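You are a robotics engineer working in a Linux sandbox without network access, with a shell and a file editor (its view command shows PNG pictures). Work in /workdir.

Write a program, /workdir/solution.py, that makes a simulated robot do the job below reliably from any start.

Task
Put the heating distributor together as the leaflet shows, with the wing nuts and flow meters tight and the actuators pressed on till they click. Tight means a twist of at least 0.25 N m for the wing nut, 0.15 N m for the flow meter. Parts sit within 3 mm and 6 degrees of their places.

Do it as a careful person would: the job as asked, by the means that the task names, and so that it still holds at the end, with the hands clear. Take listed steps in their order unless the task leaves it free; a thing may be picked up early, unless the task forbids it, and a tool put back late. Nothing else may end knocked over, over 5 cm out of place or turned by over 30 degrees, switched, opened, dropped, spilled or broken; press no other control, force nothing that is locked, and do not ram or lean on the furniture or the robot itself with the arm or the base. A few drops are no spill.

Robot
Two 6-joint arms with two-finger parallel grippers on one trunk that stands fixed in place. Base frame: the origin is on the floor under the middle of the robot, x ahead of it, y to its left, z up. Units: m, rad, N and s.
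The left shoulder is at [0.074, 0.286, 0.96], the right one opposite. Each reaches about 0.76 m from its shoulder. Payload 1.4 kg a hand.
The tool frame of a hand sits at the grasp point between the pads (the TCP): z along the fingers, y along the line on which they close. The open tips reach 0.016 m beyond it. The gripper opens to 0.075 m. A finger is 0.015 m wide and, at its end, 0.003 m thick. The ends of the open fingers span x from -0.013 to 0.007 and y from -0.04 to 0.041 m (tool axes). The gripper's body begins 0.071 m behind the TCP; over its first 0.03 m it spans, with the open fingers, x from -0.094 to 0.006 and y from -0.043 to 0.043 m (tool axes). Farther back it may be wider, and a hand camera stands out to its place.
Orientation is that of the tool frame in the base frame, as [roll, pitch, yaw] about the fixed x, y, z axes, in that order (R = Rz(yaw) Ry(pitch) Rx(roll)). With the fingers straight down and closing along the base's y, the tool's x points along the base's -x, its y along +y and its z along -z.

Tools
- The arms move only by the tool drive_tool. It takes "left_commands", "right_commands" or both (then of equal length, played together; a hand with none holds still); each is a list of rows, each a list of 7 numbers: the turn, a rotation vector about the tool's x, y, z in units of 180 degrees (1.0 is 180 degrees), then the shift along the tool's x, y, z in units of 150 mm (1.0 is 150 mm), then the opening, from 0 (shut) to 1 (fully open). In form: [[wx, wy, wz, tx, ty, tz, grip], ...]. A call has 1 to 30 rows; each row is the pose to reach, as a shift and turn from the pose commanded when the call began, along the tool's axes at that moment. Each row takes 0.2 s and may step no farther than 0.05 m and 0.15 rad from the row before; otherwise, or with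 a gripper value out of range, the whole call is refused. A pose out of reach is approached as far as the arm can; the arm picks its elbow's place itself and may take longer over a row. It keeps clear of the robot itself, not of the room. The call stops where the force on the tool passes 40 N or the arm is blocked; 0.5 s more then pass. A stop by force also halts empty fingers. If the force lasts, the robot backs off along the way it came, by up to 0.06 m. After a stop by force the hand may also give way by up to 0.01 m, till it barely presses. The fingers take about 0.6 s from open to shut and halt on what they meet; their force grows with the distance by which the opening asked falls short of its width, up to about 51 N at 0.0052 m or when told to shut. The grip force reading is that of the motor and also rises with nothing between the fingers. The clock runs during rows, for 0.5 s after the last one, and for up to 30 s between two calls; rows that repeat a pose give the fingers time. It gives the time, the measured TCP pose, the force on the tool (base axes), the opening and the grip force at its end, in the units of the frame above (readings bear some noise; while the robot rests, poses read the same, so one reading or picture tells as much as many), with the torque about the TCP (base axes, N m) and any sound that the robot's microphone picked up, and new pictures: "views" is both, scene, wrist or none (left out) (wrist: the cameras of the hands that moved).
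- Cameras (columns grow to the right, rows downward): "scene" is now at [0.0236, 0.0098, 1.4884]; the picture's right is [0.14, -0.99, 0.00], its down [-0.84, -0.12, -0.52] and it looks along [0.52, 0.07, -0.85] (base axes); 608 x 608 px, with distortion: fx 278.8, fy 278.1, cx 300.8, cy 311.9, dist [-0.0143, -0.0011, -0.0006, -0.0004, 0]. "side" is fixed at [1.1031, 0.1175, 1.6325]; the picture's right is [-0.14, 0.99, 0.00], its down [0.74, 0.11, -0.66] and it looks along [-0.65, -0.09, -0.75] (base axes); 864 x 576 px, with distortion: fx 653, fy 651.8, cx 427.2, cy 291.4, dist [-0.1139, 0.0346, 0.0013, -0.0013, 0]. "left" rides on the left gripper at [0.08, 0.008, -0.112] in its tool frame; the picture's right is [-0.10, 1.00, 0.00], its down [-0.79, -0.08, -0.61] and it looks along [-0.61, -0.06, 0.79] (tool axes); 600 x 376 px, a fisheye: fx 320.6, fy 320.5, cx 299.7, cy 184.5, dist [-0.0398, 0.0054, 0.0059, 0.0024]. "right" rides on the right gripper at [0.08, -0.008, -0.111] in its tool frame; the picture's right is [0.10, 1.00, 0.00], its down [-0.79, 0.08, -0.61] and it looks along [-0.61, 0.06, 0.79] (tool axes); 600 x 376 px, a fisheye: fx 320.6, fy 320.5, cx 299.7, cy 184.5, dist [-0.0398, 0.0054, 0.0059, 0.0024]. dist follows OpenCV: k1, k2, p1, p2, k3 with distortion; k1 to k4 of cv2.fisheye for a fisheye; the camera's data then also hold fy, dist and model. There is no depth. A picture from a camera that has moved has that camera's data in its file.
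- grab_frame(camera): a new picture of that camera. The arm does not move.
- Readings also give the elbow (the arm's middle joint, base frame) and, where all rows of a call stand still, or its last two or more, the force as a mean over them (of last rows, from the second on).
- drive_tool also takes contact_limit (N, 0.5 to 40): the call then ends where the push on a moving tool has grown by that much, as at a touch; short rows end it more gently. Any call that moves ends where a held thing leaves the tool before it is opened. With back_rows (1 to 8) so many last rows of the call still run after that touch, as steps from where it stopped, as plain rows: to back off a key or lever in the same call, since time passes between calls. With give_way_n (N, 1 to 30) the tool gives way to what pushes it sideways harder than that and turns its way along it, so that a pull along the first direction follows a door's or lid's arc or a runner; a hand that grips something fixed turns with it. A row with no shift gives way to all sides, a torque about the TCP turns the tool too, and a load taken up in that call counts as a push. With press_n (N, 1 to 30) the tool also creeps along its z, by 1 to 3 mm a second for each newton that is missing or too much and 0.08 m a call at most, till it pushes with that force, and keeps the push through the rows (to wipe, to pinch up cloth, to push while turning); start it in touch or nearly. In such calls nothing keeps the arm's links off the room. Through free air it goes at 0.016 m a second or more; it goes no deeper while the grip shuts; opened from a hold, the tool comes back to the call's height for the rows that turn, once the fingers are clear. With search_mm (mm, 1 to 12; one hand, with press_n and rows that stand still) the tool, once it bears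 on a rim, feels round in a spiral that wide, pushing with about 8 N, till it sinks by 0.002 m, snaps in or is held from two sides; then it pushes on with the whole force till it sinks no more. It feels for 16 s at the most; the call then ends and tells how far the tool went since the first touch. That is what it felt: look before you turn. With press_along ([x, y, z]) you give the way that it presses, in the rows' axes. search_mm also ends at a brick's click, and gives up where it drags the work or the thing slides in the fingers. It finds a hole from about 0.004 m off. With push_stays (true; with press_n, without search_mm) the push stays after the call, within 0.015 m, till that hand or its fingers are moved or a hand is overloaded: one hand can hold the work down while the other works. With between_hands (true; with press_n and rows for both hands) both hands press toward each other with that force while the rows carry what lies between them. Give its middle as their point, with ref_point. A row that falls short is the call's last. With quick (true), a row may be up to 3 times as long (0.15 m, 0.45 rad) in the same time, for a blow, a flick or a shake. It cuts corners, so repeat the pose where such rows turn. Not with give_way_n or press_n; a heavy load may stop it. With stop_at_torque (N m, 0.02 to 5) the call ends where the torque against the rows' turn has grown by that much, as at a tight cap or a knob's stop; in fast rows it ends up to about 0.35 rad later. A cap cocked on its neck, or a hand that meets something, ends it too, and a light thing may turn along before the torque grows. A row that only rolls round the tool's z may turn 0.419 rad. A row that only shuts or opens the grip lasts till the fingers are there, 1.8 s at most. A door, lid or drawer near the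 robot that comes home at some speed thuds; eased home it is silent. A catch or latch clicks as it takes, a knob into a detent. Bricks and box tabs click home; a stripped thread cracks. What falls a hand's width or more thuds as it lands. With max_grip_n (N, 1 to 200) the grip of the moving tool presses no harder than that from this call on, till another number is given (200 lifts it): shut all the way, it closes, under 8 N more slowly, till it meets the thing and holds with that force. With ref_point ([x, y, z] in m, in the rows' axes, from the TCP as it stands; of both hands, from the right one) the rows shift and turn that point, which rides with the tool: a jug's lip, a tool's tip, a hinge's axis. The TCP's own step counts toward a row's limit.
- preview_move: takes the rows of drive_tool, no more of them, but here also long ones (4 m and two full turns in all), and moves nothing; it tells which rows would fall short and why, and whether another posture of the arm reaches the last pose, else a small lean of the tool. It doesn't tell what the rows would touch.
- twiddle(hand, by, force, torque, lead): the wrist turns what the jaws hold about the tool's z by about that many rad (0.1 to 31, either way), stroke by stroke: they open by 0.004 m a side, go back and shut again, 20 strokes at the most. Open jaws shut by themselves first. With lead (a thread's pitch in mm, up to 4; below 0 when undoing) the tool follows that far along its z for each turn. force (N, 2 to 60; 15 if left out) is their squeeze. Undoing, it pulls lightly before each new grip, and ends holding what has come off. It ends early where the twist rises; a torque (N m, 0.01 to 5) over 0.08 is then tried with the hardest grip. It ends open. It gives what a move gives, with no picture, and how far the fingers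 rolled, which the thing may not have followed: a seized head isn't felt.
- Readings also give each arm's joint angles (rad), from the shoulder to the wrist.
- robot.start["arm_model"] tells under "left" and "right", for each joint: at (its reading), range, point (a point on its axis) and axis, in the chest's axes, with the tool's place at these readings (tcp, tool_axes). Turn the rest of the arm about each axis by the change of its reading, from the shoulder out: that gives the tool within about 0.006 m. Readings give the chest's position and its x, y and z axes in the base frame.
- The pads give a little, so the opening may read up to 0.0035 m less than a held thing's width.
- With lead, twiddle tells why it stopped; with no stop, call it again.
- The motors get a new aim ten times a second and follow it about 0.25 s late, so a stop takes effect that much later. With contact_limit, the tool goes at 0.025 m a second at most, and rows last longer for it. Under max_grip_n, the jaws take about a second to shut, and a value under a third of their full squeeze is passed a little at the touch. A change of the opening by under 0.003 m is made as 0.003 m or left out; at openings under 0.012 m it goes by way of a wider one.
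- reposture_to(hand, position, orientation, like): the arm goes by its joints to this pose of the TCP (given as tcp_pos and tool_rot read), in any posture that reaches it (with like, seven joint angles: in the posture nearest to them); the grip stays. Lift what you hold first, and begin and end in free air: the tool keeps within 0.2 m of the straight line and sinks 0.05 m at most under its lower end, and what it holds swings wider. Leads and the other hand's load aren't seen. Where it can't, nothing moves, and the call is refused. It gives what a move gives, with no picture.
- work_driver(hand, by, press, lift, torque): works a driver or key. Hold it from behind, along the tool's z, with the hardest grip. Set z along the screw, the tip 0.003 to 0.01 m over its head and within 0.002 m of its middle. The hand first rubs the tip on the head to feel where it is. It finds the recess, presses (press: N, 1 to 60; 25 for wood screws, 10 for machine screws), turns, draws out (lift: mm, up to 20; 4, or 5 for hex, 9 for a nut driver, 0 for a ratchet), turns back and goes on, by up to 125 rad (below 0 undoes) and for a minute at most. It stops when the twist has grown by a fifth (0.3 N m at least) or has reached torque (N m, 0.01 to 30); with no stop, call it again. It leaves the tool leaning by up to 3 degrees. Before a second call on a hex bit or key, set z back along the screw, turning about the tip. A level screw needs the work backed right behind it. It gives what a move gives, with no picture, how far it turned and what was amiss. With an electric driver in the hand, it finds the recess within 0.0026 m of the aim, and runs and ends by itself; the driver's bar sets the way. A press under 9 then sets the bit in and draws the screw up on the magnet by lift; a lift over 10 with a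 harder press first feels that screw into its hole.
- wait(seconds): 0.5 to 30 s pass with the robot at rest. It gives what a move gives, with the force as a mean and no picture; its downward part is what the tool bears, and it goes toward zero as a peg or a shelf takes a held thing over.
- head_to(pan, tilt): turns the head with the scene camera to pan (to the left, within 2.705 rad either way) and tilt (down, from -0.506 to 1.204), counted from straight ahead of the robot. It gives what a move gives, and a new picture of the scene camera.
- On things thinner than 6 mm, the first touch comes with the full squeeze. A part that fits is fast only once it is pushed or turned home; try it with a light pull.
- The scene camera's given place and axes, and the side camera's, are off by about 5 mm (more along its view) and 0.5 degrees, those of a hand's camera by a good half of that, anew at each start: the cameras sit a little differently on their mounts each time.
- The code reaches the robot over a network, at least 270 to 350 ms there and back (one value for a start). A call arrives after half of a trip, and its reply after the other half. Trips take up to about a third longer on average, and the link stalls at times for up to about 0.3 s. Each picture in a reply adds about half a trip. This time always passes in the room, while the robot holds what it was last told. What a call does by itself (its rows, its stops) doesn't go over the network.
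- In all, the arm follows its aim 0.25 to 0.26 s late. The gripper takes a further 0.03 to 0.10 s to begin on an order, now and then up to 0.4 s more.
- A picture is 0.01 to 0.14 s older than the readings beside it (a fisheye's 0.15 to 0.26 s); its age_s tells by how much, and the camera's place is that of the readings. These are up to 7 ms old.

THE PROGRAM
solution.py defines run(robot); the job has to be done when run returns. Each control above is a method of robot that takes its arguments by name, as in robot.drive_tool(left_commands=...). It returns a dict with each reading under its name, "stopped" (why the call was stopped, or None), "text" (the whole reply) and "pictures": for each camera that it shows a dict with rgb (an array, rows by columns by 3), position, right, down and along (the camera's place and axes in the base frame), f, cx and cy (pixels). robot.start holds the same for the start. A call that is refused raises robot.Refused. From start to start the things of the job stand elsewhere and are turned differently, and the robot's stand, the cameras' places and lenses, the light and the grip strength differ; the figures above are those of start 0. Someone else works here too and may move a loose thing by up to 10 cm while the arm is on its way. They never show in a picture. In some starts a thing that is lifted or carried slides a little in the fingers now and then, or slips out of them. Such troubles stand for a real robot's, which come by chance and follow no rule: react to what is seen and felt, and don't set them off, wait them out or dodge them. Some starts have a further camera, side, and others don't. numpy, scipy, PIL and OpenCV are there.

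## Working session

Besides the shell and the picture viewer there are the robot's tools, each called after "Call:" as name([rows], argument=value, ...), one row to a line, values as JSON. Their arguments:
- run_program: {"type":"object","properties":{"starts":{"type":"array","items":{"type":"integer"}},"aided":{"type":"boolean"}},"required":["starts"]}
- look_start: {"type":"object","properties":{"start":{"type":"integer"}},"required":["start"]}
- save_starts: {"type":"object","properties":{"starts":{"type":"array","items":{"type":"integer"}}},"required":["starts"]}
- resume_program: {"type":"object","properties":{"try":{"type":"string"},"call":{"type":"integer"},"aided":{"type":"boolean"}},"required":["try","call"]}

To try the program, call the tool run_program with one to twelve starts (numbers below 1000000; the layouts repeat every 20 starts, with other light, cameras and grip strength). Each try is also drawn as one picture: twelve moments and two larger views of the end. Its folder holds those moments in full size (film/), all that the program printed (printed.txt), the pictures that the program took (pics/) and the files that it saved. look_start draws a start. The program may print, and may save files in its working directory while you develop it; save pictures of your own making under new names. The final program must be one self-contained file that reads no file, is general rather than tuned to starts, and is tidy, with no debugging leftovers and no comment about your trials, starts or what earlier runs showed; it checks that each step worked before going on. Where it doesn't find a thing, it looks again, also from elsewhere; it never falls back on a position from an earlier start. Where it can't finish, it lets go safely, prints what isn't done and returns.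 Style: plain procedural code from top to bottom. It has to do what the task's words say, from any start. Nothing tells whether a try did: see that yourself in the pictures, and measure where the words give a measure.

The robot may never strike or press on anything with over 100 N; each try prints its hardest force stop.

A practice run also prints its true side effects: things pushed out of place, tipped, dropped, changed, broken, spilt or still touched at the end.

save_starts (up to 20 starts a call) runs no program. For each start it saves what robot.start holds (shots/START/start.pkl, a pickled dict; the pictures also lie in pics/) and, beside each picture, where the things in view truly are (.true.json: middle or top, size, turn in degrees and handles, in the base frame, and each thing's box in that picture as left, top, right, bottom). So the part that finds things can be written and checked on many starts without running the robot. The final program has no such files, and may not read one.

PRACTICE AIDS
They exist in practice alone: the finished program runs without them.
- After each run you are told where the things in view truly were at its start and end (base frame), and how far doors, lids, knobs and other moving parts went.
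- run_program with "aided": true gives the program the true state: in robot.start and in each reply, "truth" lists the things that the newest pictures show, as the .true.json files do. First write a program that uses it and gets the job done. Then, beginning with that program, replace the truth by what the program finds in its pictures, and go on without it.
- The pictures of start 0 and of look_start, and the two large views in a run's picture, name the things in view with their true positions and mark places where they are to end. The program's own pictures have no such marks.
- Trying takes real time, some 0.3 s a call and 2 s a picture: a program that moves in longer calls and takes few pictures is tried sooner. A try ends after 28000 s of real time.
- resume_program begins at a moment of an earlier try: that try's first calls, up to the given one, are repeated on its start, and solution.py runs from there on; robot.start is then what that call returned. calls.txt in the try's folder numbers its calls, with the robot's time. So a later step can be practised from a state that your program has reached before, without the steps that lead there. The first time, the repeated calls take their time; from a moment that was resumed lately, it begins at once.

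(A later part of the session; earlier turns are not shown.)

```bash
cd /workdir && cat src/p7_skills.py; cat src/p5_calib.py | sed -n '95,177p'
```

```text
# ---------------------------------------------------------------- picking and placing

def fitting(base, seats, entry, rest, turns, play, pushes, grip):
    """How a kind is fitted: on what, where, how far above its seat it enters and first comes to rest, into how many
    equal turns its symmetry is split, how far off it still goes in, with what pushes, and how hard it is held."""
    return SimpleNamespace(**locals())


FITTINGS = {'red bar': fitting('stand', [(0, 0.055, 0.067)], 0.02, 0, 1, 0.0025, (2, 5, 8), 200),
            'blue bar': fitting('stand', [(0, -0.055, 0.067)], 0.02, 0, 1, 0.0025, (2, 5, 8), 200),
            'strap': fitting('stand', [(x, 0, 0.0735) for x in (-0.105, 0.105)], 0.0205, 0, 2, 0.0013, (0.5, 2.5), 200),
            'nut': fitting('stand', [(x, 0, 0.0895) for x in (-0.105, 0.105)], 0.0165, 0.008, 24, 0.0011, (1, 3), 200),
            'meter': fitting('red bar', [(x, 0, 0.018) for x in (0, -0.05, 0.05)], 0.01, 0.005, 24, 0.0011, (1, 3), 40),
            'actuator': fitting('blue bar', [(x, 0, 0.017) for x in (0, -0.05, 0.05)], 0.011, 0.001, 24, 0.0011, (1.5, 4), 40)}


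def base_of(kind):
    return things_of(FITTINGS[kind].base)[0]


def put_in_place(kinds):
    for kind in kinds:
        for thing in things_of(kind):
            if thing.place is not None:
                thing.pose = base_of(kind).pose @ thing.place


def locate_stand(view, kind):
    """Refit the stand together with the bars that lie in it, and then the bar that carries a kind."""
    stand = things_of('stand')[0]
    members = [(stand, np.eye(4))] + [(bar, bar.place) for bar in things_of(*BARS) if bar.place is not None]
    sightings = [(view, thing.shape, relative, scene_around(view, thing, S.arm[view.camera].load)) for thing, relative in members]
    found = fit(sightings, levelled(stand.pose), (0.006, 0.006, 0.004, 0.015, 0.015, 0.03))
    say('stand', round(found.share, 2), found.hits, err(stand.pose, found.pose), mm(np.sqrt(np.diag(found.spread))))
    if found.share < 0.4:
        guess = match_at(view, gains(view, *[thing for thing, _ in members]), 'stand', middle(stand), 0.1)[1]
        moved = fit(sightings, guess, (0.01, 0.01, 0.004, 0.015, 0.015, 0.06), (16, 12, 8, 5, 3, 2, 2))
        found = moved if moved.share > 0.55 and moved.hits > 1.5 * found.hits + 40 else found
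    stand.pose = found.pose
    put_in_place(FITTINGS)
    if base_of(kind) is not stand:
        bar = base_of(kind)
        bar.pose = fit_thing(view, bar, (0.001, 0.0007, 0.0005, 0.002, 0.002, 0.003), (4, 3, 2, 2)).pose
        say('bar', err(stand.pose @ bar.place, bar.pose))
        put_in_place([kind])


def locate_load(view):
    """Refit what the hand holds: close to how it was taken, unless the picture shows that it has slid."""
    arm = S.arm[view.camera]
    thing = arm.load
    others, across = scene_around(view, thing), view.tool[:3, 1]
    doubt = np.array([0.001, 0.0005, 0.001, 0.008, 0.008 if thing.kind in SMALL else 0.03, 0.008])
    found = fit([(view, thing.shape, arm.taken, others)], view.tool, doubt, (8, 5, 3, 2, 2))
    level = unit(np.cross(across, Z))
    pads = pose(apply(view.tool, 0.008 * Z), np.array([level, across, np.cross(level, across)]).T)
    between = inverse(pads) @ view.tool @ arm.taken
    slid = fit([(view, thing.shape, between, others)], pads, doubt * [0.5 if thing.kind == 'nut' else 4, 1.5, 4, 2, 10, 2],
               (20, 16, 12, 8, 5, 3, 2, 2))
    say('load', round(found.share, 2), found.hits, err(np.eye(4), inverse(view.tool) @ found.pose), 'slid', round(slid.share, 2), slid.hits, err(pads, slid.pose))
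    if slid.share > max(0.45, found.share + 0.15) and slid.hits > found.hits:
        thing.pose = slid.pose @ between
        arm.taken = inverse(view.tool) @ thing.pose
    else:
        thing.pose = found.pose @ arm.taken
    arm.hold = inverse(view.tool) @ centred(view, thing.kind, thing.pose)
    if apart(view.tool @ arm.hold, thing.pose)[0] > 0.003:
        arm.taken = arm.taken @ inverse(thing.pose) @ view.tool @ arm.hold


def approach(hand, thing, relative, width, stages):
    """Bring the hand to a pose in a loose thing's frame, looking before each stage: (distance left, tolerance).

    A thing that was found again just where a close picture had failed to show it is taken to be there.
    """
    known = thing.pose = settled(thing.kind, thing.pose)
    travel(hand, solve_many(hand, backed(known @ relative, 0.04)), width=width)
    for distance, within in stages:
        view, thing.pose = look(hand), known
        there = track(view, thing)
        snap(view, 'locate')
        if not there and np.linalg.norm(middle(thing) - thing.doubted) > 0.008:
            thing.seen, thing.doubted = 1.0, middle(thing)
            raise failure(hand, 'the %s is not where it was' % thing.kind)
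        if np.any(apart(known @ relative, thing.pose @ relative) > np.array([0.012, 0.2])):
            thing.seen = 0.1 if posture_of(thing.kind, thing.pose) != posture_of(thing.kind, known) else 1.0
            raise Setback('the %s does not lie as expected' % thing.kind)
        goal = thing.pose @ relative
        settle(hand, backed(goal, distance), 0.01 * Z, goal[:3, 2], within, (0.002 + distance / 5, 0.04))


def pick(plan, thing):
    """Take a thing and lift it. A lying nut is held gently; a shallow grasp is closed with the fingers on the table."""
    hand, grasp, arm = plan.hand, plan.grasp, S.arm[plan.hand]
    by_tips = thing.kind == 'nut' and grasp.width > 0.03
    approach(hand, thing, plan.turn @ grasp.tool, plan.width, [(0.018, 0.002), (0, 0.001), (0, 0.0006)][:3 if by_tips else 2])
    if by_tips or grasp.rough and thing.kind == 'meter':
        lower(hand, 0.004, (1,))
    say('at grasp', err(np.eye(4), inverse(thing.pose @ plan.turn @ grasp.tool) @ tool_pose(hand)))
    arm.hold = inverse(tool_pose(hand)) @ thing.pose @ plan.turn
    arm.squeeze = 7 if thing.kind == 'nut' and not grasp.fits else FITTINGS[thing.kind].grip
    set_jaws(hand, 0, arm.squeeze)
    say('closed', opening(hand), S.reply[hand + '_grasp_force'], force(hand))
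    if opening(hand) < 0.003 or not grasp.rough and abs(opening(hand) - grasp.width) > 0.004:
        set_jaws(hand, plan.width)
        thing.seen = 1.0
        S.blanks.append(middle(thing))
        raise failure(hand, 'the fingers missed the ' + thing.kind)
    arm.hold = arm.taken = pose((0, -(arm.hold @ grasp.tool)[1, 3], 0)) @ arm.hold
    arm.load, arm.weight, arm.gripped = thing, BAR_WEIGHT * (thing.kind in BARS), opening(hand)
    shift(hand, lifted(tool_pose(hand), 0.035), 0.006)
    if grasp.fits:
        view = look(hand)
        locate_load(view)
        snap(view, 'held')
        arm.taken = arm.hold


def nod(hand, rise, push=0.0):
    """Raise or lower the hand by the shoulder alone, so that the other joints stay as they are."""
    q, shoulder = joints(hand), np.eye(6)[1]
    turn = rise / jacobian(hand, q, forward(hand, q)[:3, 3])[2, 1]
    follow(hand, [q + shoulder * turn * k / 4 for k in range(1, 5)], free=False, push=push * shoulder)


def lower(hand, depth, pushes):
    """Nod down by `depth`, leaning on what is in the way with one push after another. Returns whether it got there."""
    goal = tool_pose(hand)[2, 3] - depth
    for push in pushes:
        nod(hand, goal - tool_pose(hand)[2, 3], push)
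        say('  lower', push, mm(tool_pose(hand)[2, 3] - goal), S.reply[hand + '_ft_force'])
        if tool_pose(hand)[2, 3] < goal + 0.002:
            return True
    return False


def withdraw(hand):
    """Take the hand a little way back, or else up."""
    for goal in (backed(tool_pose(hand), 0.035), lifted(tool_pose(hand), 0.035)):
        path = straight(hand, tool_pose(hand), goal, 0.008)
        if path and follow(hand, path):
            return


def release(hand, extra=0.011):
    arm = S.arm[hand]
    thing, arm.weight = arm.load, 0
    thing.pose = tool_pose(hand) @ arm.hold
    set_jaws(hand, 0, arm.squeeze)
    set_jaws(hand, opening(hand) + extra)
    arm.load = None
    withdraw(hand)


def lay(hand, where, rest):
    """Leave the load on the table at a pose, from which it settles to another."""
    arm = S.arm[hand]
    thing, tool = arm.load, where @ inverse(arm.hold)
    travel(hand, solve_many(hand, lifted(tool, 0.03)))
    shift(hand, lifted(tool, 0.003), 0.005, free=False)
    lower(hand, tool_pose(hand)[2, 3] - tool[2, 3] + 0.005, (2, 5) if thing.kind in BARS else (1,))
    release(hand, ROLLING_ROOM if thing.kind in BARS and apart(where, rest)[1] > 0.1 else 0.011)
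    thing.pose, thing.seen, thing.tumbled = rest, 1.0, thing.tumbled or apart(where, rest)[1] > 0.1
    say('laid', near(thing))


def put_aside(hand):
    """Leave the load on a free place of the table, or else on whatever is below it."""
    arm = S.arm[hand]
    thing, grasp = arm.load, new_grasp(inverse(arm.hold), opening(hand), 0)
    stops, thing.tumbled = stopovers(thing, tool_pose(hand)[:3, 3], None), True
    costs = way_costs(thing, np.array([stop[0] for stop in stops]), slice(0, 0), hand, grasp)
    costs += [stop[1] + 12 * max(0.42, radius(hand, stop[0][:3, 3])) for stop in stops]
    for k in np.argsort(costs)[:min(300, np.isfinite(costs).sum())]:
        if lies_free(thing, stops[k][0]) and room_for(hand, grasp, thing, stops[k][0], grasp.width + 0.011) >= 0:
            return lay(hand, stops[k][0], stops[k][2])
    for _ in range(10):
        if not lower(hand, 0.02, (2,)):
            break
    release(hand)
    lose(thing, thing.pose)


def nudges(thing, where):
    """Ways to move a thing with a fingertip, on top of it or behind it: (cost, start, stroke, push, the thing's shift)."""
    points, found = apply(where, load_points(thing.kind)), []
    top, raised = points[points[:, 2] > points[:, 2].max() - 0.001].mean(0), points[points[:, 2] > points[:, 2].min() + 0.005]
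    for way in np.array([spin(2, angle)[:, 0] for angle in np.arange(24) * np.pi / 12]):
        rolling = np.linalg.norm(np.cross(way, where[:3, 2])) if thing.kind in SMALL[1:] else 0
        behind = np.r_[top[:2], points[:, 2].min() + 0.005] - way * (((top - points) @ way).max() + 0.014)
        for start, length, push in ((top - 0.003 * way, 0.06 - 0.045 * rolling ** 2, 3), (behind, 0.06, 0), (behind, 0.035, 0)):
            rooms = [gap(raised + way * length * k / 4, 0, [thing], 0.04, 0) for k in range(5)]
            if min(rooms) > min(0.004, rooms[0] - 0.001) and on_map(S.table, top + way * length) > 0.04 + 0.05 * rolling:
                nearer = [max(0.5, remoteness(point)) for point in (top, top + way * length)]
                cost = 100 * (nearer[1] - nearer[0] + rooms[0] - rooms[-1]) + (6 * rolling if push else 1)
                found.append((cost, start, way * (length + 0.012 * (not push)), push, way * length))
    return found


def drag(thing):
    """Bring a thing that cannot be taken nearer or into the open with the shut fingertips. Returns whether it could."""
    where, options = settled(thing.kind, thing.pose), []
    attitudes = np.radians(list(itertools.product(range(-120, 121, 15), range(0, 73, 6), (0, 45, -45, 90, -90, 105, -105))))
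    for hand in HANDS if thing.kind not in BARS else ():
        rotations = np.array([pointing(bearing(hand, middle(thing)) + swing, tilt, roll) for swing, tilt, roll in attitudes])
        lowest = [-0.001, 0, 0.015] - np.clip(4 * rotations[:, 2], -1, 1) * [0.0065, 0.003, 0]
        hands = np.array([pose(-rotation @ corner, rotation) for rotation, corner in zip(rotations, lowest)])
        awkward = 0.5 * np.abs(attitudes[:, 0]) + attitudes[:, 1] + np.abs(np.cos(attitudes[:, 2]))
        for cost, start, stroke, push, moved in nudges(thing, where):
            tools = pose(start) @ hands
            costs = cost + awkward + 2 * np.maximum(reach_cost(hand, tools, 0.03), reach_cost(hand, pose(stroke) @ tools, 0.03))
            options += [(costs[k], hand, tools[k], stroke, push, moved) for k in np.argsort(costs)[:200] if np.isfinite(costs[k])]
    for _, hand, tool, stroke, push, moved in sorted(options, key=lambda option: option[0]):
        stages = [(pose(stroke * k / 4) @ tool, [thing] * bool(k or push)) for k in range(5)] + [(backed(tool, 0.025), [])]
        if all(arm_gap(hand, solve_many(hand, stage), 0, left_out) > 0.001 for stage, left_out in stages):
            say('drag', thing.kind, hand, tilts(tool), push, mm(stroke))
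            relative = inverse(where) @ lifted(tool, 0.007 * bool(push))
            approach(hand, thing, relative, 0, [(0.01, 0.002), (0, 0.0015)])
            tool, thing.seen = lifted(thing.pose @ relative, -0.007 * bool(push)), 1.0
            path = straight(hand, tool, pose(stroke) @ tool, 0.004)
            if path is None:
                raise failure(hand, 'the %s is out of reach' % thing.kind)
            follow(hand, [solve_many(hand, tool)] * 4, free=False, push=push)
            follow(hand, path, free=False, push=push, pushing=True)
            nod(hand, 0.03)
            thing.pose = pose(moved) @ thing.pose
            S.arm[hand].failures.append(tool)
            say('dragged', near(thing))
            return True
    return False


# ---------------------------------------------------------------- bringing a part into its seat

def height_over(hand, where):
    """How far the load is above a pose on its base."""
    arm = S.arm[hand]
    return (tool_pose(hand) @ arm.hold)[2, 3] - (base_of(arm.load.kind).pose @ where)[2, 3]


def likeness(first, second):
    """How alike the load looks in two pictures of the hand that holds it; far below 1 if it has turned in the fingers."""
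    arm = S.arm[second.camera]
    spots = pixels(second, apply(second.tool @ arm.hold, skin(arm.load.shape, 0.002) * [0.9, 0.7, 0.9])).T[::-1]
    shades = [ndimage.map_coordinates(view.linear.mean(-1), spots, order=1, mode='nearest') for view in (first, second)]
    return np.corrcoef(np.log(np.array(shades) + 0.01))[0, 1]


def side_play(hand):
    """How far the hand gets when it is eased up and moved gently from side to side."""
    tool, reached = lifted(tool_pose(hand), 0.002), []
    for side in (0.006, -0.006, 0):
        shift(hand, tool @ pose(Y * side), 0.004, free=False)
        reached.append(tool_pose(hand)[:3, 3])
    say('side play', mm((reached[0] - reached[1]) @ tool[:3, 1]), mm(reached[2] - tool[:3, 3]))
    return (reached[0] - reached[1]) @ tool[:3, 1]


def hover(hand, entry, looks):
    """Hold the load just over a pose on its base, on the arc that the shoulder takes.

    Gives where that arc arrives on the pose's level, in the base's frame.
    """
    arm, kind = S.arm[hand], S.arm[hand].load.kind
    tip = Z * 0.012 * (kind == 'strap')
    for _ in range(looks):
        view = arm.view = look(hand)
        locate_stand(view, kind)
        locate_load(view)
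        snap(view, 'hover')
        point, target = apply(arm.hold, tip), apply(base_of(kind).pose @ entry, tip)
        way = unit(jacobian(hand, joints(hand), target)[:3, 1])
        goal = pose(0.005 * way / way[2]) @ base_of(kind).pose @ entry @ inverse(arm.hold)
        before = apply(tool_pose(hand), point)
        say('hover', err(tool_pose(hand) @ arm.hold, goal @ arm.hold), near(arm.load))
        settle(hand, goal, point, way, FITTINGS[kind].play / 2, (0.003, 0.035))
        if np.linalg.norm(apply(tool_pose(hand), point) - before) < 0.003:
            break
    now = apply(tool_pose(hand), point)
    return apply(inverse(base_of(kind).pose), now + way * (target[2] - now[2]) / way[2])


def enter(hand, seat):
    """Bring the load over its seat and feel it in, trying the likeliest spot that is left each time.

    Pictures tell least along the line of sight; the height at which the load meets a stud shows the error on that line.
    """
    arm, kind = S.arm[hand], S.arm[hand].load.kind
    fits = FITTINGS[kind]
    entry = expected = lifted(seat, fits.entry)
    travel(hand, solve_many(hand, lifted(base_of(kind).pose @ entry, 0.018) @ inverse(arm.hold)))
    if kind == 'meter':
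        hover(hand, pose(0.008 * Y) @ entry, 2)
        lower(hand, height_over(hand, entry) + 0.008, fits.pushes)
        say('rim at', mm(height_over(hand, entry)), near(arm.load))
        entry = lifted(entry, np.clip(height_over(hand, entry), -0.006, 0.006))
        nod(hand, 0.006)
    spots = np.stack(np.meshgrid(*[np.arange(-0.0075, 0.0076, 0.0003)] * 2, [0]), -1)[:, :, 0]
    ahead = unit(np.cross(tool_pose(hand)[:3, 1], Z))
    along, across = np.moveaxis(spots @ base_of(kind).pose[:3, :3].T @ np.array([ahead, np.cross(Z, ahead)]).T, -1, 0)

    def odds(centre, length, width):
        return np.exp(-0.5 * (((along - centre) / length) ** 2 + (across / width) ** 2))

    chance = odds(0, 0.0015, 0.0009) + 0.15 * odds(0, 0.004, 0.001) + 0.04 * odds(0, 0.003, 0.003)
    for attempt in range(6 if kind in BARS else 18):
        aim = spots.reshape(-1, 3)[ndimage.gaussian_filter(chance, fits.play / 0.0005, mode='constant').argmax()]
        earlier, landing = arm.view, hover(hand, pose(aim) @ entry, 2 if attempt else 4) - entry[:3, 3]
        say('likeness', attempt and round(likeness(earlier, arm.view), 2))
        if attempt and kind == 'nut' and likeness(earlier, arm.view) < 0.5:
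            break
        inside = lower(hand, height_over(hand, entry) + min(0.008, fits.entry - fits.rest - 0.0005), fits.pushes)
        say('PECK', kind, attempt, mm(aim[:2]), mm(landing[:2]), inside, mm(height_over(hand, entry)), where_truly(hand, seat))
        height, sight = height_over(hand, entry), (tool_pose(hand) @ arm.hold)[:3, 3] - arm.view.pose[:3, 3]
        if height < -0.0035 and side_play(hand) < 0.007 if kind == 'nut' else inside:
            return
        if height > 0.003 and entry[2, 3] < expected[2, 3]:
            entry = lifted(entry, min(height, expected[2, 3] - entry[2, 3]))
        if not attempt and kind in ('nut', 'strap'):
            chance += odds(np.clip(height * (sight @ ahead) / sight[2], -0.006, 0.006), 0.0015, 0.0009)
        chance *= 1 - 0.85 * np.exp(-(np.linalg.norm((spots - landing)[..., :2], axis=-1) / fits.play) ** 4)
        nod(hand, 0.005 + 0.01 * inside - height_over(hand, entry))
        if inside or abs(opening(hand) - arm.gripped) > 0.003:
            break
    raise failure(hand, 'the %s does not go into its seat' % kind)


def set_down(hand, seat):
    """Take the load, which has entered its seat, all the way down and let go."""
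    fits = FITTINGS[S.arm[hand].load.kind]
    rest = lifted(seat, fits.rest)
    if fits.entry - fits.rest > 0.012:
        shift(hand, lifted(tool_pose(hand), -height_over(hand, rest) - 0.002), 0.004, free=False)
    if not fits.rest or height_over(hand, rest) > 0.003:
        lower(hand, height_over(hand, rest) + 0.002, fits.pushes[:2])
    release(hand)


def check_place(hand, thing):
    """Make sure by pictures that a thing sits where it was put; if not, it counts as loose again."""
    for roll in (None, 0, 1.5, -1.5):
        view = look(hand) if roll is None else look_at(middle(thing), roll, 0.24)
        if view:
            place, thing.place = thing.place, None
            locate_stand(view, thing.kind)
            thing.place, thing.pose = place, base_of(thing.kind).pose @ place
            found = confirm(view, gains(view, thing), thing, thing.pose)
            off = to_vector(inverse(thing.pose) @ found.pose)
            snap(view, 'placed')
            say('PLACED', thing.kind, '%.2f %.2f %d' % (found.share, found.score, found.hits), mm(off[:3]), deg(off[3:]), near(thing))
            limit = [0.004] * 3 + [0.15, 0.15, 4] if thing.kind in SMALL else [0.0022, 0.003, 0.003, 0.04, 0.06, 0.08]
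            if found.share > 0.4 and found.hits > 20 and (np.abs(off) < limit).all():
                thing.place = place @ pose(off[:3] * [1, 0.5, 0] * (thing.kind in BARS))
                return
    thing.place, thing.pose, thing.seen = None, found.pose, 1.0 if found.rating < 1 else 0.2
    raise Setback('the %s does not sit right' % thing.kind)
        view = look_at(expected, roll, 0.28 if thing.kind in BARS else 0.22)
        if view:
            there = locate(view, thing)
            found |= there
            observe(view, thing)
            snap(view, 'inspect')
            plain = in_sight(view, thing, thing.pose) > (0.6 if there else 0.9)
            if plain and (np.linalg.norm(middle(thing) - expected) < 0.035 if there else roll):
                break
    return found


def tell_posture(thing):
    """Find which way up a strap lies: only in its true posture do the pictures from several sides agree.

    Returns whether they agree on any.
    """
    views = [look_at(middle(thing), roll, 0.22) for roll in (0, 1.5, -1.5)]
    seen = [(view, gains(view, thing)) for view in views if view and in_sight(view, thing, thing.pose) > 0.4]
    sightings, options = [(view, thing.shape, np.eye(4), scene_around(view, thing)) for view, _ in seen], []
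    for (view, gain), (way, turn) in itertools.product(seen, ((0, 0), (1, 0), (2, 0), (2, np.pi))):
        snap(view, 'posture') if not way else 0
        guess = match_at(view, gain, 'strap', middle(thing), 0.03, [way])[1]
        guess, up = turned_about(guess, apply(guess, 0.0135 * Z), turn), np.abs(guess[2, :3])
        joint = fit(sightings, guess, np.r_[0.006 - 0.005 * up, 0.005 + 0.1 * up], (14, 10, 8, 5, 3)).pose
        where = laid('strap', centre_of(thing.shape, joint), heading(joint[:3, 1]) - np.pi / 2, way)
        fits = [confirm(*sight, thing, where) for sight in seen]
        sideways = [centre_of(thing.shape, found.pose) @ np.cross(Z, where[:3, 1]) for found in fits]
        discord = np.ptp(sideways) + abs(centre_of(thing.shape, joint)[2] - centre_of(thing.shape, where)[2])
        merit = np.mean([found.share + found.score for found in fits]) - 40 * min(0.015, discord)
        options.append((merit, way, where if way == 2 else max(fits, key=lambda found: found.share + found.score).pose))
    say('posture', [round(float(max([o[0] for o in options if o[1] == k], default=0)), 2) for k in range(3)], len(seen), near(thing))
    merit, way, where = max(options, key=lambda option: option[0], default=(0, 0, None))
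    if merit > 0.55:
        thing.tumbled, thing.pose, thing.seen = bool(way), where, 0.2
    return merit > 0.55


def find_again(thing):
    """Search for a thing that is not where it was: from the head, then with the hands all over the table."""
    ways, last = range(len(postures(thing.kind))), middle(thing)
    for hand in HANDS:
        park(hand)
    view = look('scene')
    snap(view, 'again')
    for where in likeliest(view, thing, 9, ways)[:3]:
        thing.pose, thing.seen = where, 1.0
        if inspect(thing):
            return
    across = things_of('stand')[0].pose[1, 3] + np.arange(-0.48, 0.4, 0.16)
    spots = np.array(list(itertools.product(np.arange(0.28, 0.8, 0.12), across, [TABLE])))
    for spot in sorted(spots[on_map(S.table, spots) > 0], key=lambda spot: np.linalg.norm(spot - last)):
        view = look_at(spot, S.random.choice([0, 1.2, -1.2]), 0.26) or look_at(spot, 0, 0.26)
        for where in likeliest(view, thing, 4, ways)[:2] if view else []:
            thing.pose, thing.seen = where, 1.0
            if locate(view, thing):
                return
    raise Setback('the %s is nowhere to be seen' % thing.kind)


def get_bearings():
    """Find everything from the head, calibrate the arms on the stand, then look closely at each part."""
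    for hand in HANDS:
        follow(hand, sweep(joints(hand), PARKED[hand], 0.035))
    pan, tilt = np.array([0.2, 1.0]) + ('scene' in S.cast) * S.random.uniform(-0.15, 0.15, 2)
    S.reply, S.things, S.head = S.robot.head_to(pan=float(pan), tilt=float(tilt)), [], np.eye(4)
    view = look('scene')
    survey(view)
    map_clutter(view)
    snap(view, 'head')
    calibrate()
    stand = things_of('stand')[0]
    S.head = stand.pose @ inverse(S.stand_seen)
    view.pose = S.head @ view.pose
    for thing in S.things:
        thing.pose = thing.pose if thing is stand else S.head @ thing.pose
    map_table(view)
    map_clutter(view)
    for thing in sorted(things_of('strap', *BARS, *SMALL), key=lambda thing: middle(thing)[1]):
        if thing.seen > 0.33:
            inspect(thing)
```

```bash
cd /workdir && cat src/dev.py && cat off.py | head -60 && cat sub.py && cat exp.py | head -40
```

```text
# ======================================================== development aids
import pickle, base64, zlib, time, sys, traceback
np.set_printoptions(precision=4,suppress=True,linewidth=170)
LOGF=None
def say(*a):
    global LOGF
    if LOGF is None: LOGF=open('log.txt','w')
    print('[%d t%.0f]'%(CALLS[0],S.reply['time']),*a,file=LOGF); LOGF.flush()
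CALLS=[0]; VIEWS=[]
class Spy:
    def __init__(s,r): s.r=r; s.start=r.start; s.Refused=r.Refused
    def __getattr__(s,n):
        def f(**k):
            out=getattr(s.r,n)(**k); CALLS[0]+=1
            if n=='grab_frame':
                S.reply['truth']=out.get('truth')

            if out.get('stopped') or 'out of reach' in out.get('text','') or n in('twiddle',) or 'search_mm' in k or any(w in out.get('text','') for w in('sound','click','crack','thud','heard','microphone')):
                say('   >>',n,{a:b for a,b in k.items() if 'commands' not in a},out.get('stopped'),'|',' / '.join(l for l in out['text'].split('\n') if not l.startswith(('left','right','chest','head','time','truth','stopped')))[:600])
            return out
        return f
def mm(v): return (np.array(v)*1000).round(1)
def deg(v): return np.degrees(v).round(1)
def err(a,b):
    return '%s mm %s deg'%(mm(b[:3,3]-a[:3,3]),deg(Rotation.from_matrix(b[:3,:3]@a[:3,:3].T).as_rotvec()))
def force(h): return S.reply.get(h+'_mean force',S.reply[h+'_ft_force']),S.reply[h+'_wrist_torque']
def draw(view,scene,scale=1.0,others=None):
    im=cv2.resize(view.rgb[:,:,::-1],None,fx=scale,fy=scale,interpolation=cv2.INTER_CUBIC)
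    for k,(m,T) in enumerate(scene):
        e=outline(view,m,T,view.screens+[s for j,s in enumerate(scene) if j!=k])[0]
        for u,v in pixels(view,apply(T,e[:,:3])).reshape(-1,2):
            cv2.circle(im,(int(((u+.5)*scale-.5)*16),int(((v+.5)*scale-.5)*16)),9,(0,255,0),-1,cv2.LINE_AA,4)
    return im
def snap(view,tag):
    VIEWS.append(dict(call=CALLS[0],tag=tag,view={k:v for k,v in vars(view).items() if k not in('linear','screens','match')},width=opening(view.camera) if view.camera in HANDS else 0,
        cast=S.cast.get(view.camera),things=[(t.kind,t.pose.copy()) for t in S.things if t.kind in SHAPES],truth=S.reply.get('truth')))
def checkpoint(name):
    keep={k:v for k,v in vars(S).items() if k not in('robot','reply','things','arm')}
    keep['things']=[{k:v for k,v in vars(t).items() if k not in('shape','evicted')} for t in S.things]
    keep['arm']={h:SimpleNamespace(**{**vars(a),'view':None,'load':None if a.load is None else S.things.index(a.load)}) for h,a in S.arm.items()}
    for k in('table','clutter','bare'): keep[k]=keep[k].clip(-.1,.1).astype(np.float16)
    pickle.dump((CALLS[0],keep),open('ck_%s.pkl'%name,'wb')); say('checkpoint',name)
def unpack(raw):
    CALLS[0],keep=pickle.loads(raw); S.balance={}; S.cast={c:np.ones(3,np.float32) for c in('left','right','scene')}; vars(S).update(keep); S.things=[]
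    for k in('table','clutter','bare'):
        if k in keep: setattr(S,k,keep[k].astype(float))
    for t in keep['things']:
        t=t if isinstance(t,dict) else vars(t)
        if t['kind'] in SHAPES: vars(add_thing(t['kind'],t['pose'])).update({k:v for k,v in t.items() if k!='shape'})
    for k,v in dict(blanks=[],snapped=False,trouble=None,bare=keep.get('bare',keep['clutter']).astype(float)).items(): vars(S).setdefault(k,v)
    for a in S.arm.values():
        for k,v in dict(adrift=True,failures=[],target=None,taken=a.hold,view=None,squeeze=200,gripped=0).items(): vars(a).setdefault(k,v)
        a.base=getattr(a,'base',pose(getattr(a,'shift',np.zeros(3)))); a.load=None if a.load is None else S.things[a.load]
def restore(robot,blob):
    unpack(zlib.decompress(base64.b64decode(blob))); S.robot=robot; S.reply=robot.start
NAMES={'distributor stand':'stand','red flow bar':'red bar','blue return bar':'blue bar','clamp strap':'strap','wing nut':'nut','flow meter':'meter','valve actuator':'actuator','meter holder':'holder','bar rest':'rest'}
def truth(kind=None):
    T=S.reply.get('truth') or []
    return [(t['name'],t['centre'],t['yaw'],t['tilt']) for t in T if kind is None or NAMES.get(t['name'])==kind]
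job=run
def run(robot):
    robot=Spy(robot)
    try:
        if RESUME: restore(robot,RESUME)
        main(robot)
    except Exception:
        say(traceback.format_exc()); print(traceback.format_exc()[-600:])
    finally:
        for v in VIEWS: v['view']['rgb']=cv2.imencode('.png',v['view']['rgb'])[1]; v['view']['lens']={k:x for k,x in v['view']['lens'].items() if k!='rgb'}
        pickle.dump(VIEWS,open('views.pkl','wb'))
def near(thing):
    t=min(truth(thing.kind),key=lambda t:np.linalg.norm(np.array(t[1])-middle(thing)),default=None)
    return t and t[1:]
def tilts(T): return '%.0f/%.0f'%(deg(np.arccos(-T[2,2])),deg(np.arccos(-T[2,:3]@[-.61,0,.79])))
def where_truly(h,seat,thing=None):
    if not AIDED[0]: return ''
    thing=thing or S.arm[h].load
    if seat is None: return ''
    S.robot.grab_frame(camera=h); t=near(thing); b=truth(FITTINGS[thing.kind].base)
    if not t or not b or seat is None: return t
    R=spin(2,np.radians(b[0][2])); c=R.T@(np.array(t[0])-b[0][1])+([0,0,.053] if thing.kind in BARS+('strap','nut') else [-.017,0,-.003])
    return 'true',mm(c-seat[:3,3]),t[1:]
AIDED=[0]
"""offline helpers: import * gives the program's namespace plus stored views"""
import glob,pickle
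for _f in sorted(glob.glob('src/p*.py'))+['src/dev.py']: exec(compile(open(_f).read(),_f,'exec'))
S.balance={}; S.cast={}
def load_ck(run,name): unpack(open(glob.glob(f'runs/{run}*/ck_{name}.pkl')[0],'rb').read())
def load_views(run):
    out=[]
    for e in pickle.load(open(glob.glob(f'runs/{run}*/views.pkl')[0],'rb')):
        v=SimpleNamespace(**e['view']); v.rgb=v.rgb if v.rgb.ndim==3 else cv2.imdecode(v.rgb,1); S.cast[v.camera]=e.get('cast',np.ones(3,np.float32)); v.linear=without_cast(v.camera,v.rgb); w=round(1000*e['width'])
        v.screens=[(finger_shape(w),v.tool),(palm_shape(w),v.tool)] if v.camera in HANDS else []
        v.match=None; v.call,v.tag,v.things,v.truth,v.width=e['call'],e['tag'],e['things'],e['truth'],e['width']; out.append(v)
    return out
def grid(ims,cols,f='v/a.png'):
    H=max(i.shape[0] for i in ims); W=max(i.shape[1] for i in ims)
    ims=[cv2.copyMakeBorder(i,0,H-i.shape[0],0,W-i.shape[1],0) for i in ims]
    while len(ims)%cols: ims.append(ims[0]*0)
    cv2.imwrite(f,np.vstack([np.hstack(ims[i:i+cols]) for i in range(0,len(ims),cols)]))
def label(im,t): return cv2.putText(np.ascontiguousarray(im),str(t),(3,14),0,.5,(0,255,255))
def scene_view(f):
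    import json
    j=json.load(open(f+'.json')); j['rgb']=cv2.imread(f+'.png')[:,:,::-1].copy()
    class R:
        def grab_frame(s,camera): return {'pictures':{'scene':j}}
    S.robot=R(); S.head=np.eye(4); S.balance={}; S.cast={}; return look('scene')
def head_files():
    out=[]
    for r in sorted(glob.glob('runs/0[2-9]*_start*')):
        fs=sorted(glob.glob(r+'/pics/00[5-9]_scene.png')+glob.glob(r+'/pics/01[0-2]_scene.png'))
        if len(fs)>=2 and not any(r.split('_')[1]==o.split('/')[1].split('_')[1] for o in out): out.append(fs[1][:-4])
    return out
def sub(f,a,b,n=1):
    f='src/'+f if f[0]=='p' and not f.startswith('pl') else f
    s=open(f).read(); assert s.count(a)>=1,(f,a); assert n is None or s.count(a)==n,(f,a,s.count(a)); open(f,'w').write(s.replace(a,b))
def main(robot):
    global begin,get_bearings,clear_the_way,checkpoint
    AIDED[0]=1
    if RESUME:
        begin=lambda r:None; get_bearings=lambda:None
        if any(t.place is not None for t in S.things): clear_the_way=lambda:None
    job(robot)
```

```bash
cd /workdir && cat kin.py | head -90; cat kin.sh; sed -n '78,96p' src/p5_calib.py
```

```text
"""kinematic harness: kin.py LAYOUTS"""
exec(open("off.py").read())
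import json
def tr(s):
    th={}
    for f in sorted(glob.glob(f'shots/{s}/pics/*.true.json')):
        for t in json.load(open(f))['things']: th[(t['name'],tuple(t['centre']))]=t
    return list(th.values())
Q={}; W={}; V=[0]
def say(*a):
    if V[0] or a[0] in('plan','rake','SETBACK','drag','aside','stroke plan','HIT'): print('  [%d %.0fs]'%(CALLS[0],time.process_time()-T0[0]),*a,flush=True)
    if a[0]=='SETBACK': raise Quit()
T0=[0]
def snap(*a): pass
def checkpoint(*a): pass
def joints(h): return Q[h].copy()
def opening(h): return W[h]
def command(h,a): S.arm[h].adrift=False
def drive(h,aims,**k): CALLS[0]+=1; S.snapped=True
def near(t): return ''
def force(h): return '',''
real_look=look
def look(c):
    CALLS[0]+=1; return SimpleNamespace(camera=c,pose=pose((0,0,2)))
def track(v,t): return True
def locate(v,t): t.seen=.2; return True
def observe(*a): pass
def in_sight(*a): return 1
def locate_stand(v,k): put_in_place(FITTINGS)
def locate_load(v): a=S.arm[v.camera]; a.load.pose=tool_pose(v.camera)@a.hold
def check_place(h,t): pass
def slide(*a): return 1,None
def gains(*a): pass
def side_play(h): return 0
def tell_posture(t): t.tumbled=False; return True
def set_jaws(h,width,force=200):
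    CALLS[0]+=1; S.arm[h].width=width; T=inverse(tool_pose(h)); w=width
    if width<W[h]+1e-6 and W[h]>0:
        if S.arm[h].load: w=W[h]
        else:
            if PICK[0]: w=max(w,PICK[1])
            for t in things_of(*THREADS):
                if t.place is not None and not t.done: w=max(w,.02 if t.kind=='nut' else .026)
    W[h]=w
PICK=[None,0]; real_pick=pick
def pick(plan,t):
    PICK[:]=t,plan.grasp.width; real_pick(plan,t); PICK[0]=None
def follow(h,path,width=None,free=True,push=0.,pushing=False):
    CALLS[0]+=1+len(path)//30
    if width is not None and abs(width-S.arm[h].width)>.001: set_jaws(h,width); CALLS[0]-=1
    m=min(slack(h,q) for q in path)
    if m<.0: say('HIT','limit',round(m,3),[f.name for f in traceback.extract_stack()[-5:-1]])
    Q[h]=np.array(path[-1]); S.snapped|=np.max(push)>20
    tight=any(t.kind in THREADS and not t.done and t.turned>THREADS[t.kind][3] for t in S.things)
    S.reply[h+'_wrist_torque']=[0,0,.08+.6*tight]
    return True
def world(s):
    st=pickle.load(open(f'shots/{s}/start.pkl','rb'))
    robot=SimpleNamespace(start=st,Refused=KeyError,grab_frame=lambda camera:st)
    begin(robot); CALLS[0]=0; T0[0]=time.process_time()
    for h in HANDS: Q[h]=PARKED[h].copy(); W[h]=.075
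    map_table(real_look('scene')); S.clutter=np.ones_like(S.table); S.bare=S.clutter
    T=tr(s)
    for t in T:
        k=NAMES.get(t['name']); c=np.array(t['centre']); yaw=np.radians(t['yaw']); R=spin(2,yaw); flat=pose([c[0],c[1],TABLE],R)
        if k in('stand','strap','holder','rest'): add_thing(k,flat)
        elif t['name']=='distributor leaflet': add_thing('leaflet',flat@pose((0,-.095,0)))
    if not things_of('rest'):
        t=[t for t in T if t['name']=='red flow bar'][0]; R=spin(2,np.radians(t['yaw'])); add_thing('rest',levelled(pose(t['centre']+R@[.017,.044,0],R)))
    for t in T:
        k=NAMES.get(t['name']); c=np.array(t['centre']); yaw=np.radians(t['yaw'])
        if k in BARS: add_thing(k,laid(k,c,yaw,0 if t['tilt']<45 else SIDE[0]))
        elif k in SMALL: add_thing(k,laid(k,c,yaw-np.pi/2))
    st=things_of('stand')[0].pose; H=pickle.load(open('d2.pkl','rb'))
    if s+100 in H:
        d=dict(H[s+100][1]); S.table=H[s+100][0]
        add_thing('leaflet',d['leaflet']); things_of('rest')[0].pose=d['rest']
        if s in(12,15): things_of('blue bar')[0].pose=dict(pickle.load(open('ds.pkl','rb'))[s+100])['blue bar']
        if not things_of('holder'): add_thing('holder',d['holder'])
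    else: add_thing('leaflet',pose(st[:3,3]+[.15,0,0],spin(2,-np.pi/2)))
    for t in S.things: t.seen=.2
SIDE=[1]
COL=[(150,190,220),(160,160,160),(40,170,200),(30,30,200),(200,90,30),(250,250,250),(190,190,190),(110,160,210),(230,220,200),(60,60,60)]
def top(title='',extra=(),k=600):
    im=np.full((int(.75*k),int(1.3*k),3),40,np.uint8); px=lambda p:np.stack([(.8-p[...,1])*k,(.9-p[...,0])*k],-1)
    g=np.stack(np.meshgrid(.8-np.arange(im.shape[1])/k,.9-np.arange(im.shape[0])/k)[::-1],-1); im[on_map(S.table,g)>0]=(90,120,140)
    tris=[(tri[:,2].mean(),px(tri),t.kind) for t in S.things for tri in apply(t.pose,t.shape.triangles)]+[(tri[:,2].mean(),px(tri),'') for f,P in extra for tri in apply(P,f.triangles)]
    for z,p,kd in sorted(tris,key=lambda e:e[0]):
        c=np.array({'red bar':COL[3],'blue bar':COL[4],'meter':(80,80,255),'actuator':COL[5],'nut':(0,255,0),'strap':COL[1],'':COL[9]}.get(kd,COL[7]))*min(1,.75+4*(z-TABLE))
        cv2.fillConvexPoly(im,(p*8).astype(np.int32),c.tolist(),cv2.LINE_AA,3)
#!/bin/bash
export OMP_NUM_THREADS=1; cd /workdir
timeout 560 python3 kin.py 0 2 4 6 8 10 12 14 16 18 > t1.txt 2>&1 &
timeout 560 python3 kin.py 1 3 5 7 9 11 13 15 17 19 > t2.txt 2>&1; wait
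cat t1.txt t2.txt | grep -v -E -e 'plan [a-z ]* [123]  ' -e 'stroke plan' -e 'WHY.*goal' -e 'plan.* rough' | cut -c1-${1:-150} | sed 's/^ *1 //' | head -${2:-70}

def look_at(target, roll, distance):
    """A picture of a place from the nearer hand, or None if it cannot get there."""
    hand = nearer_hand(target)
    for farther, tilt in itertools.product((0, 0.06, 0.14), (0, 0.2, 0.4, 0.6, 0.8)):
        q = viewpoint(hand, target, distance + farther, roll, tilt)
        if q is not None and arm_gap(hand, q, 0.075) > 0.025:
            travel(hand, q, 0.028, 0.075)
            return look(hand)
    return None


def inspect(thing):
    """Look at a loose thing from close by, from several sides if need be. Returns whether it is there."""
    found = False
    for roll in (0, 1.5, -1.5):
        expected = middle(thing)
        view = look_at(expected, roll, 0.28 if thing.kind in BARS else 0.22)
        if view:
```

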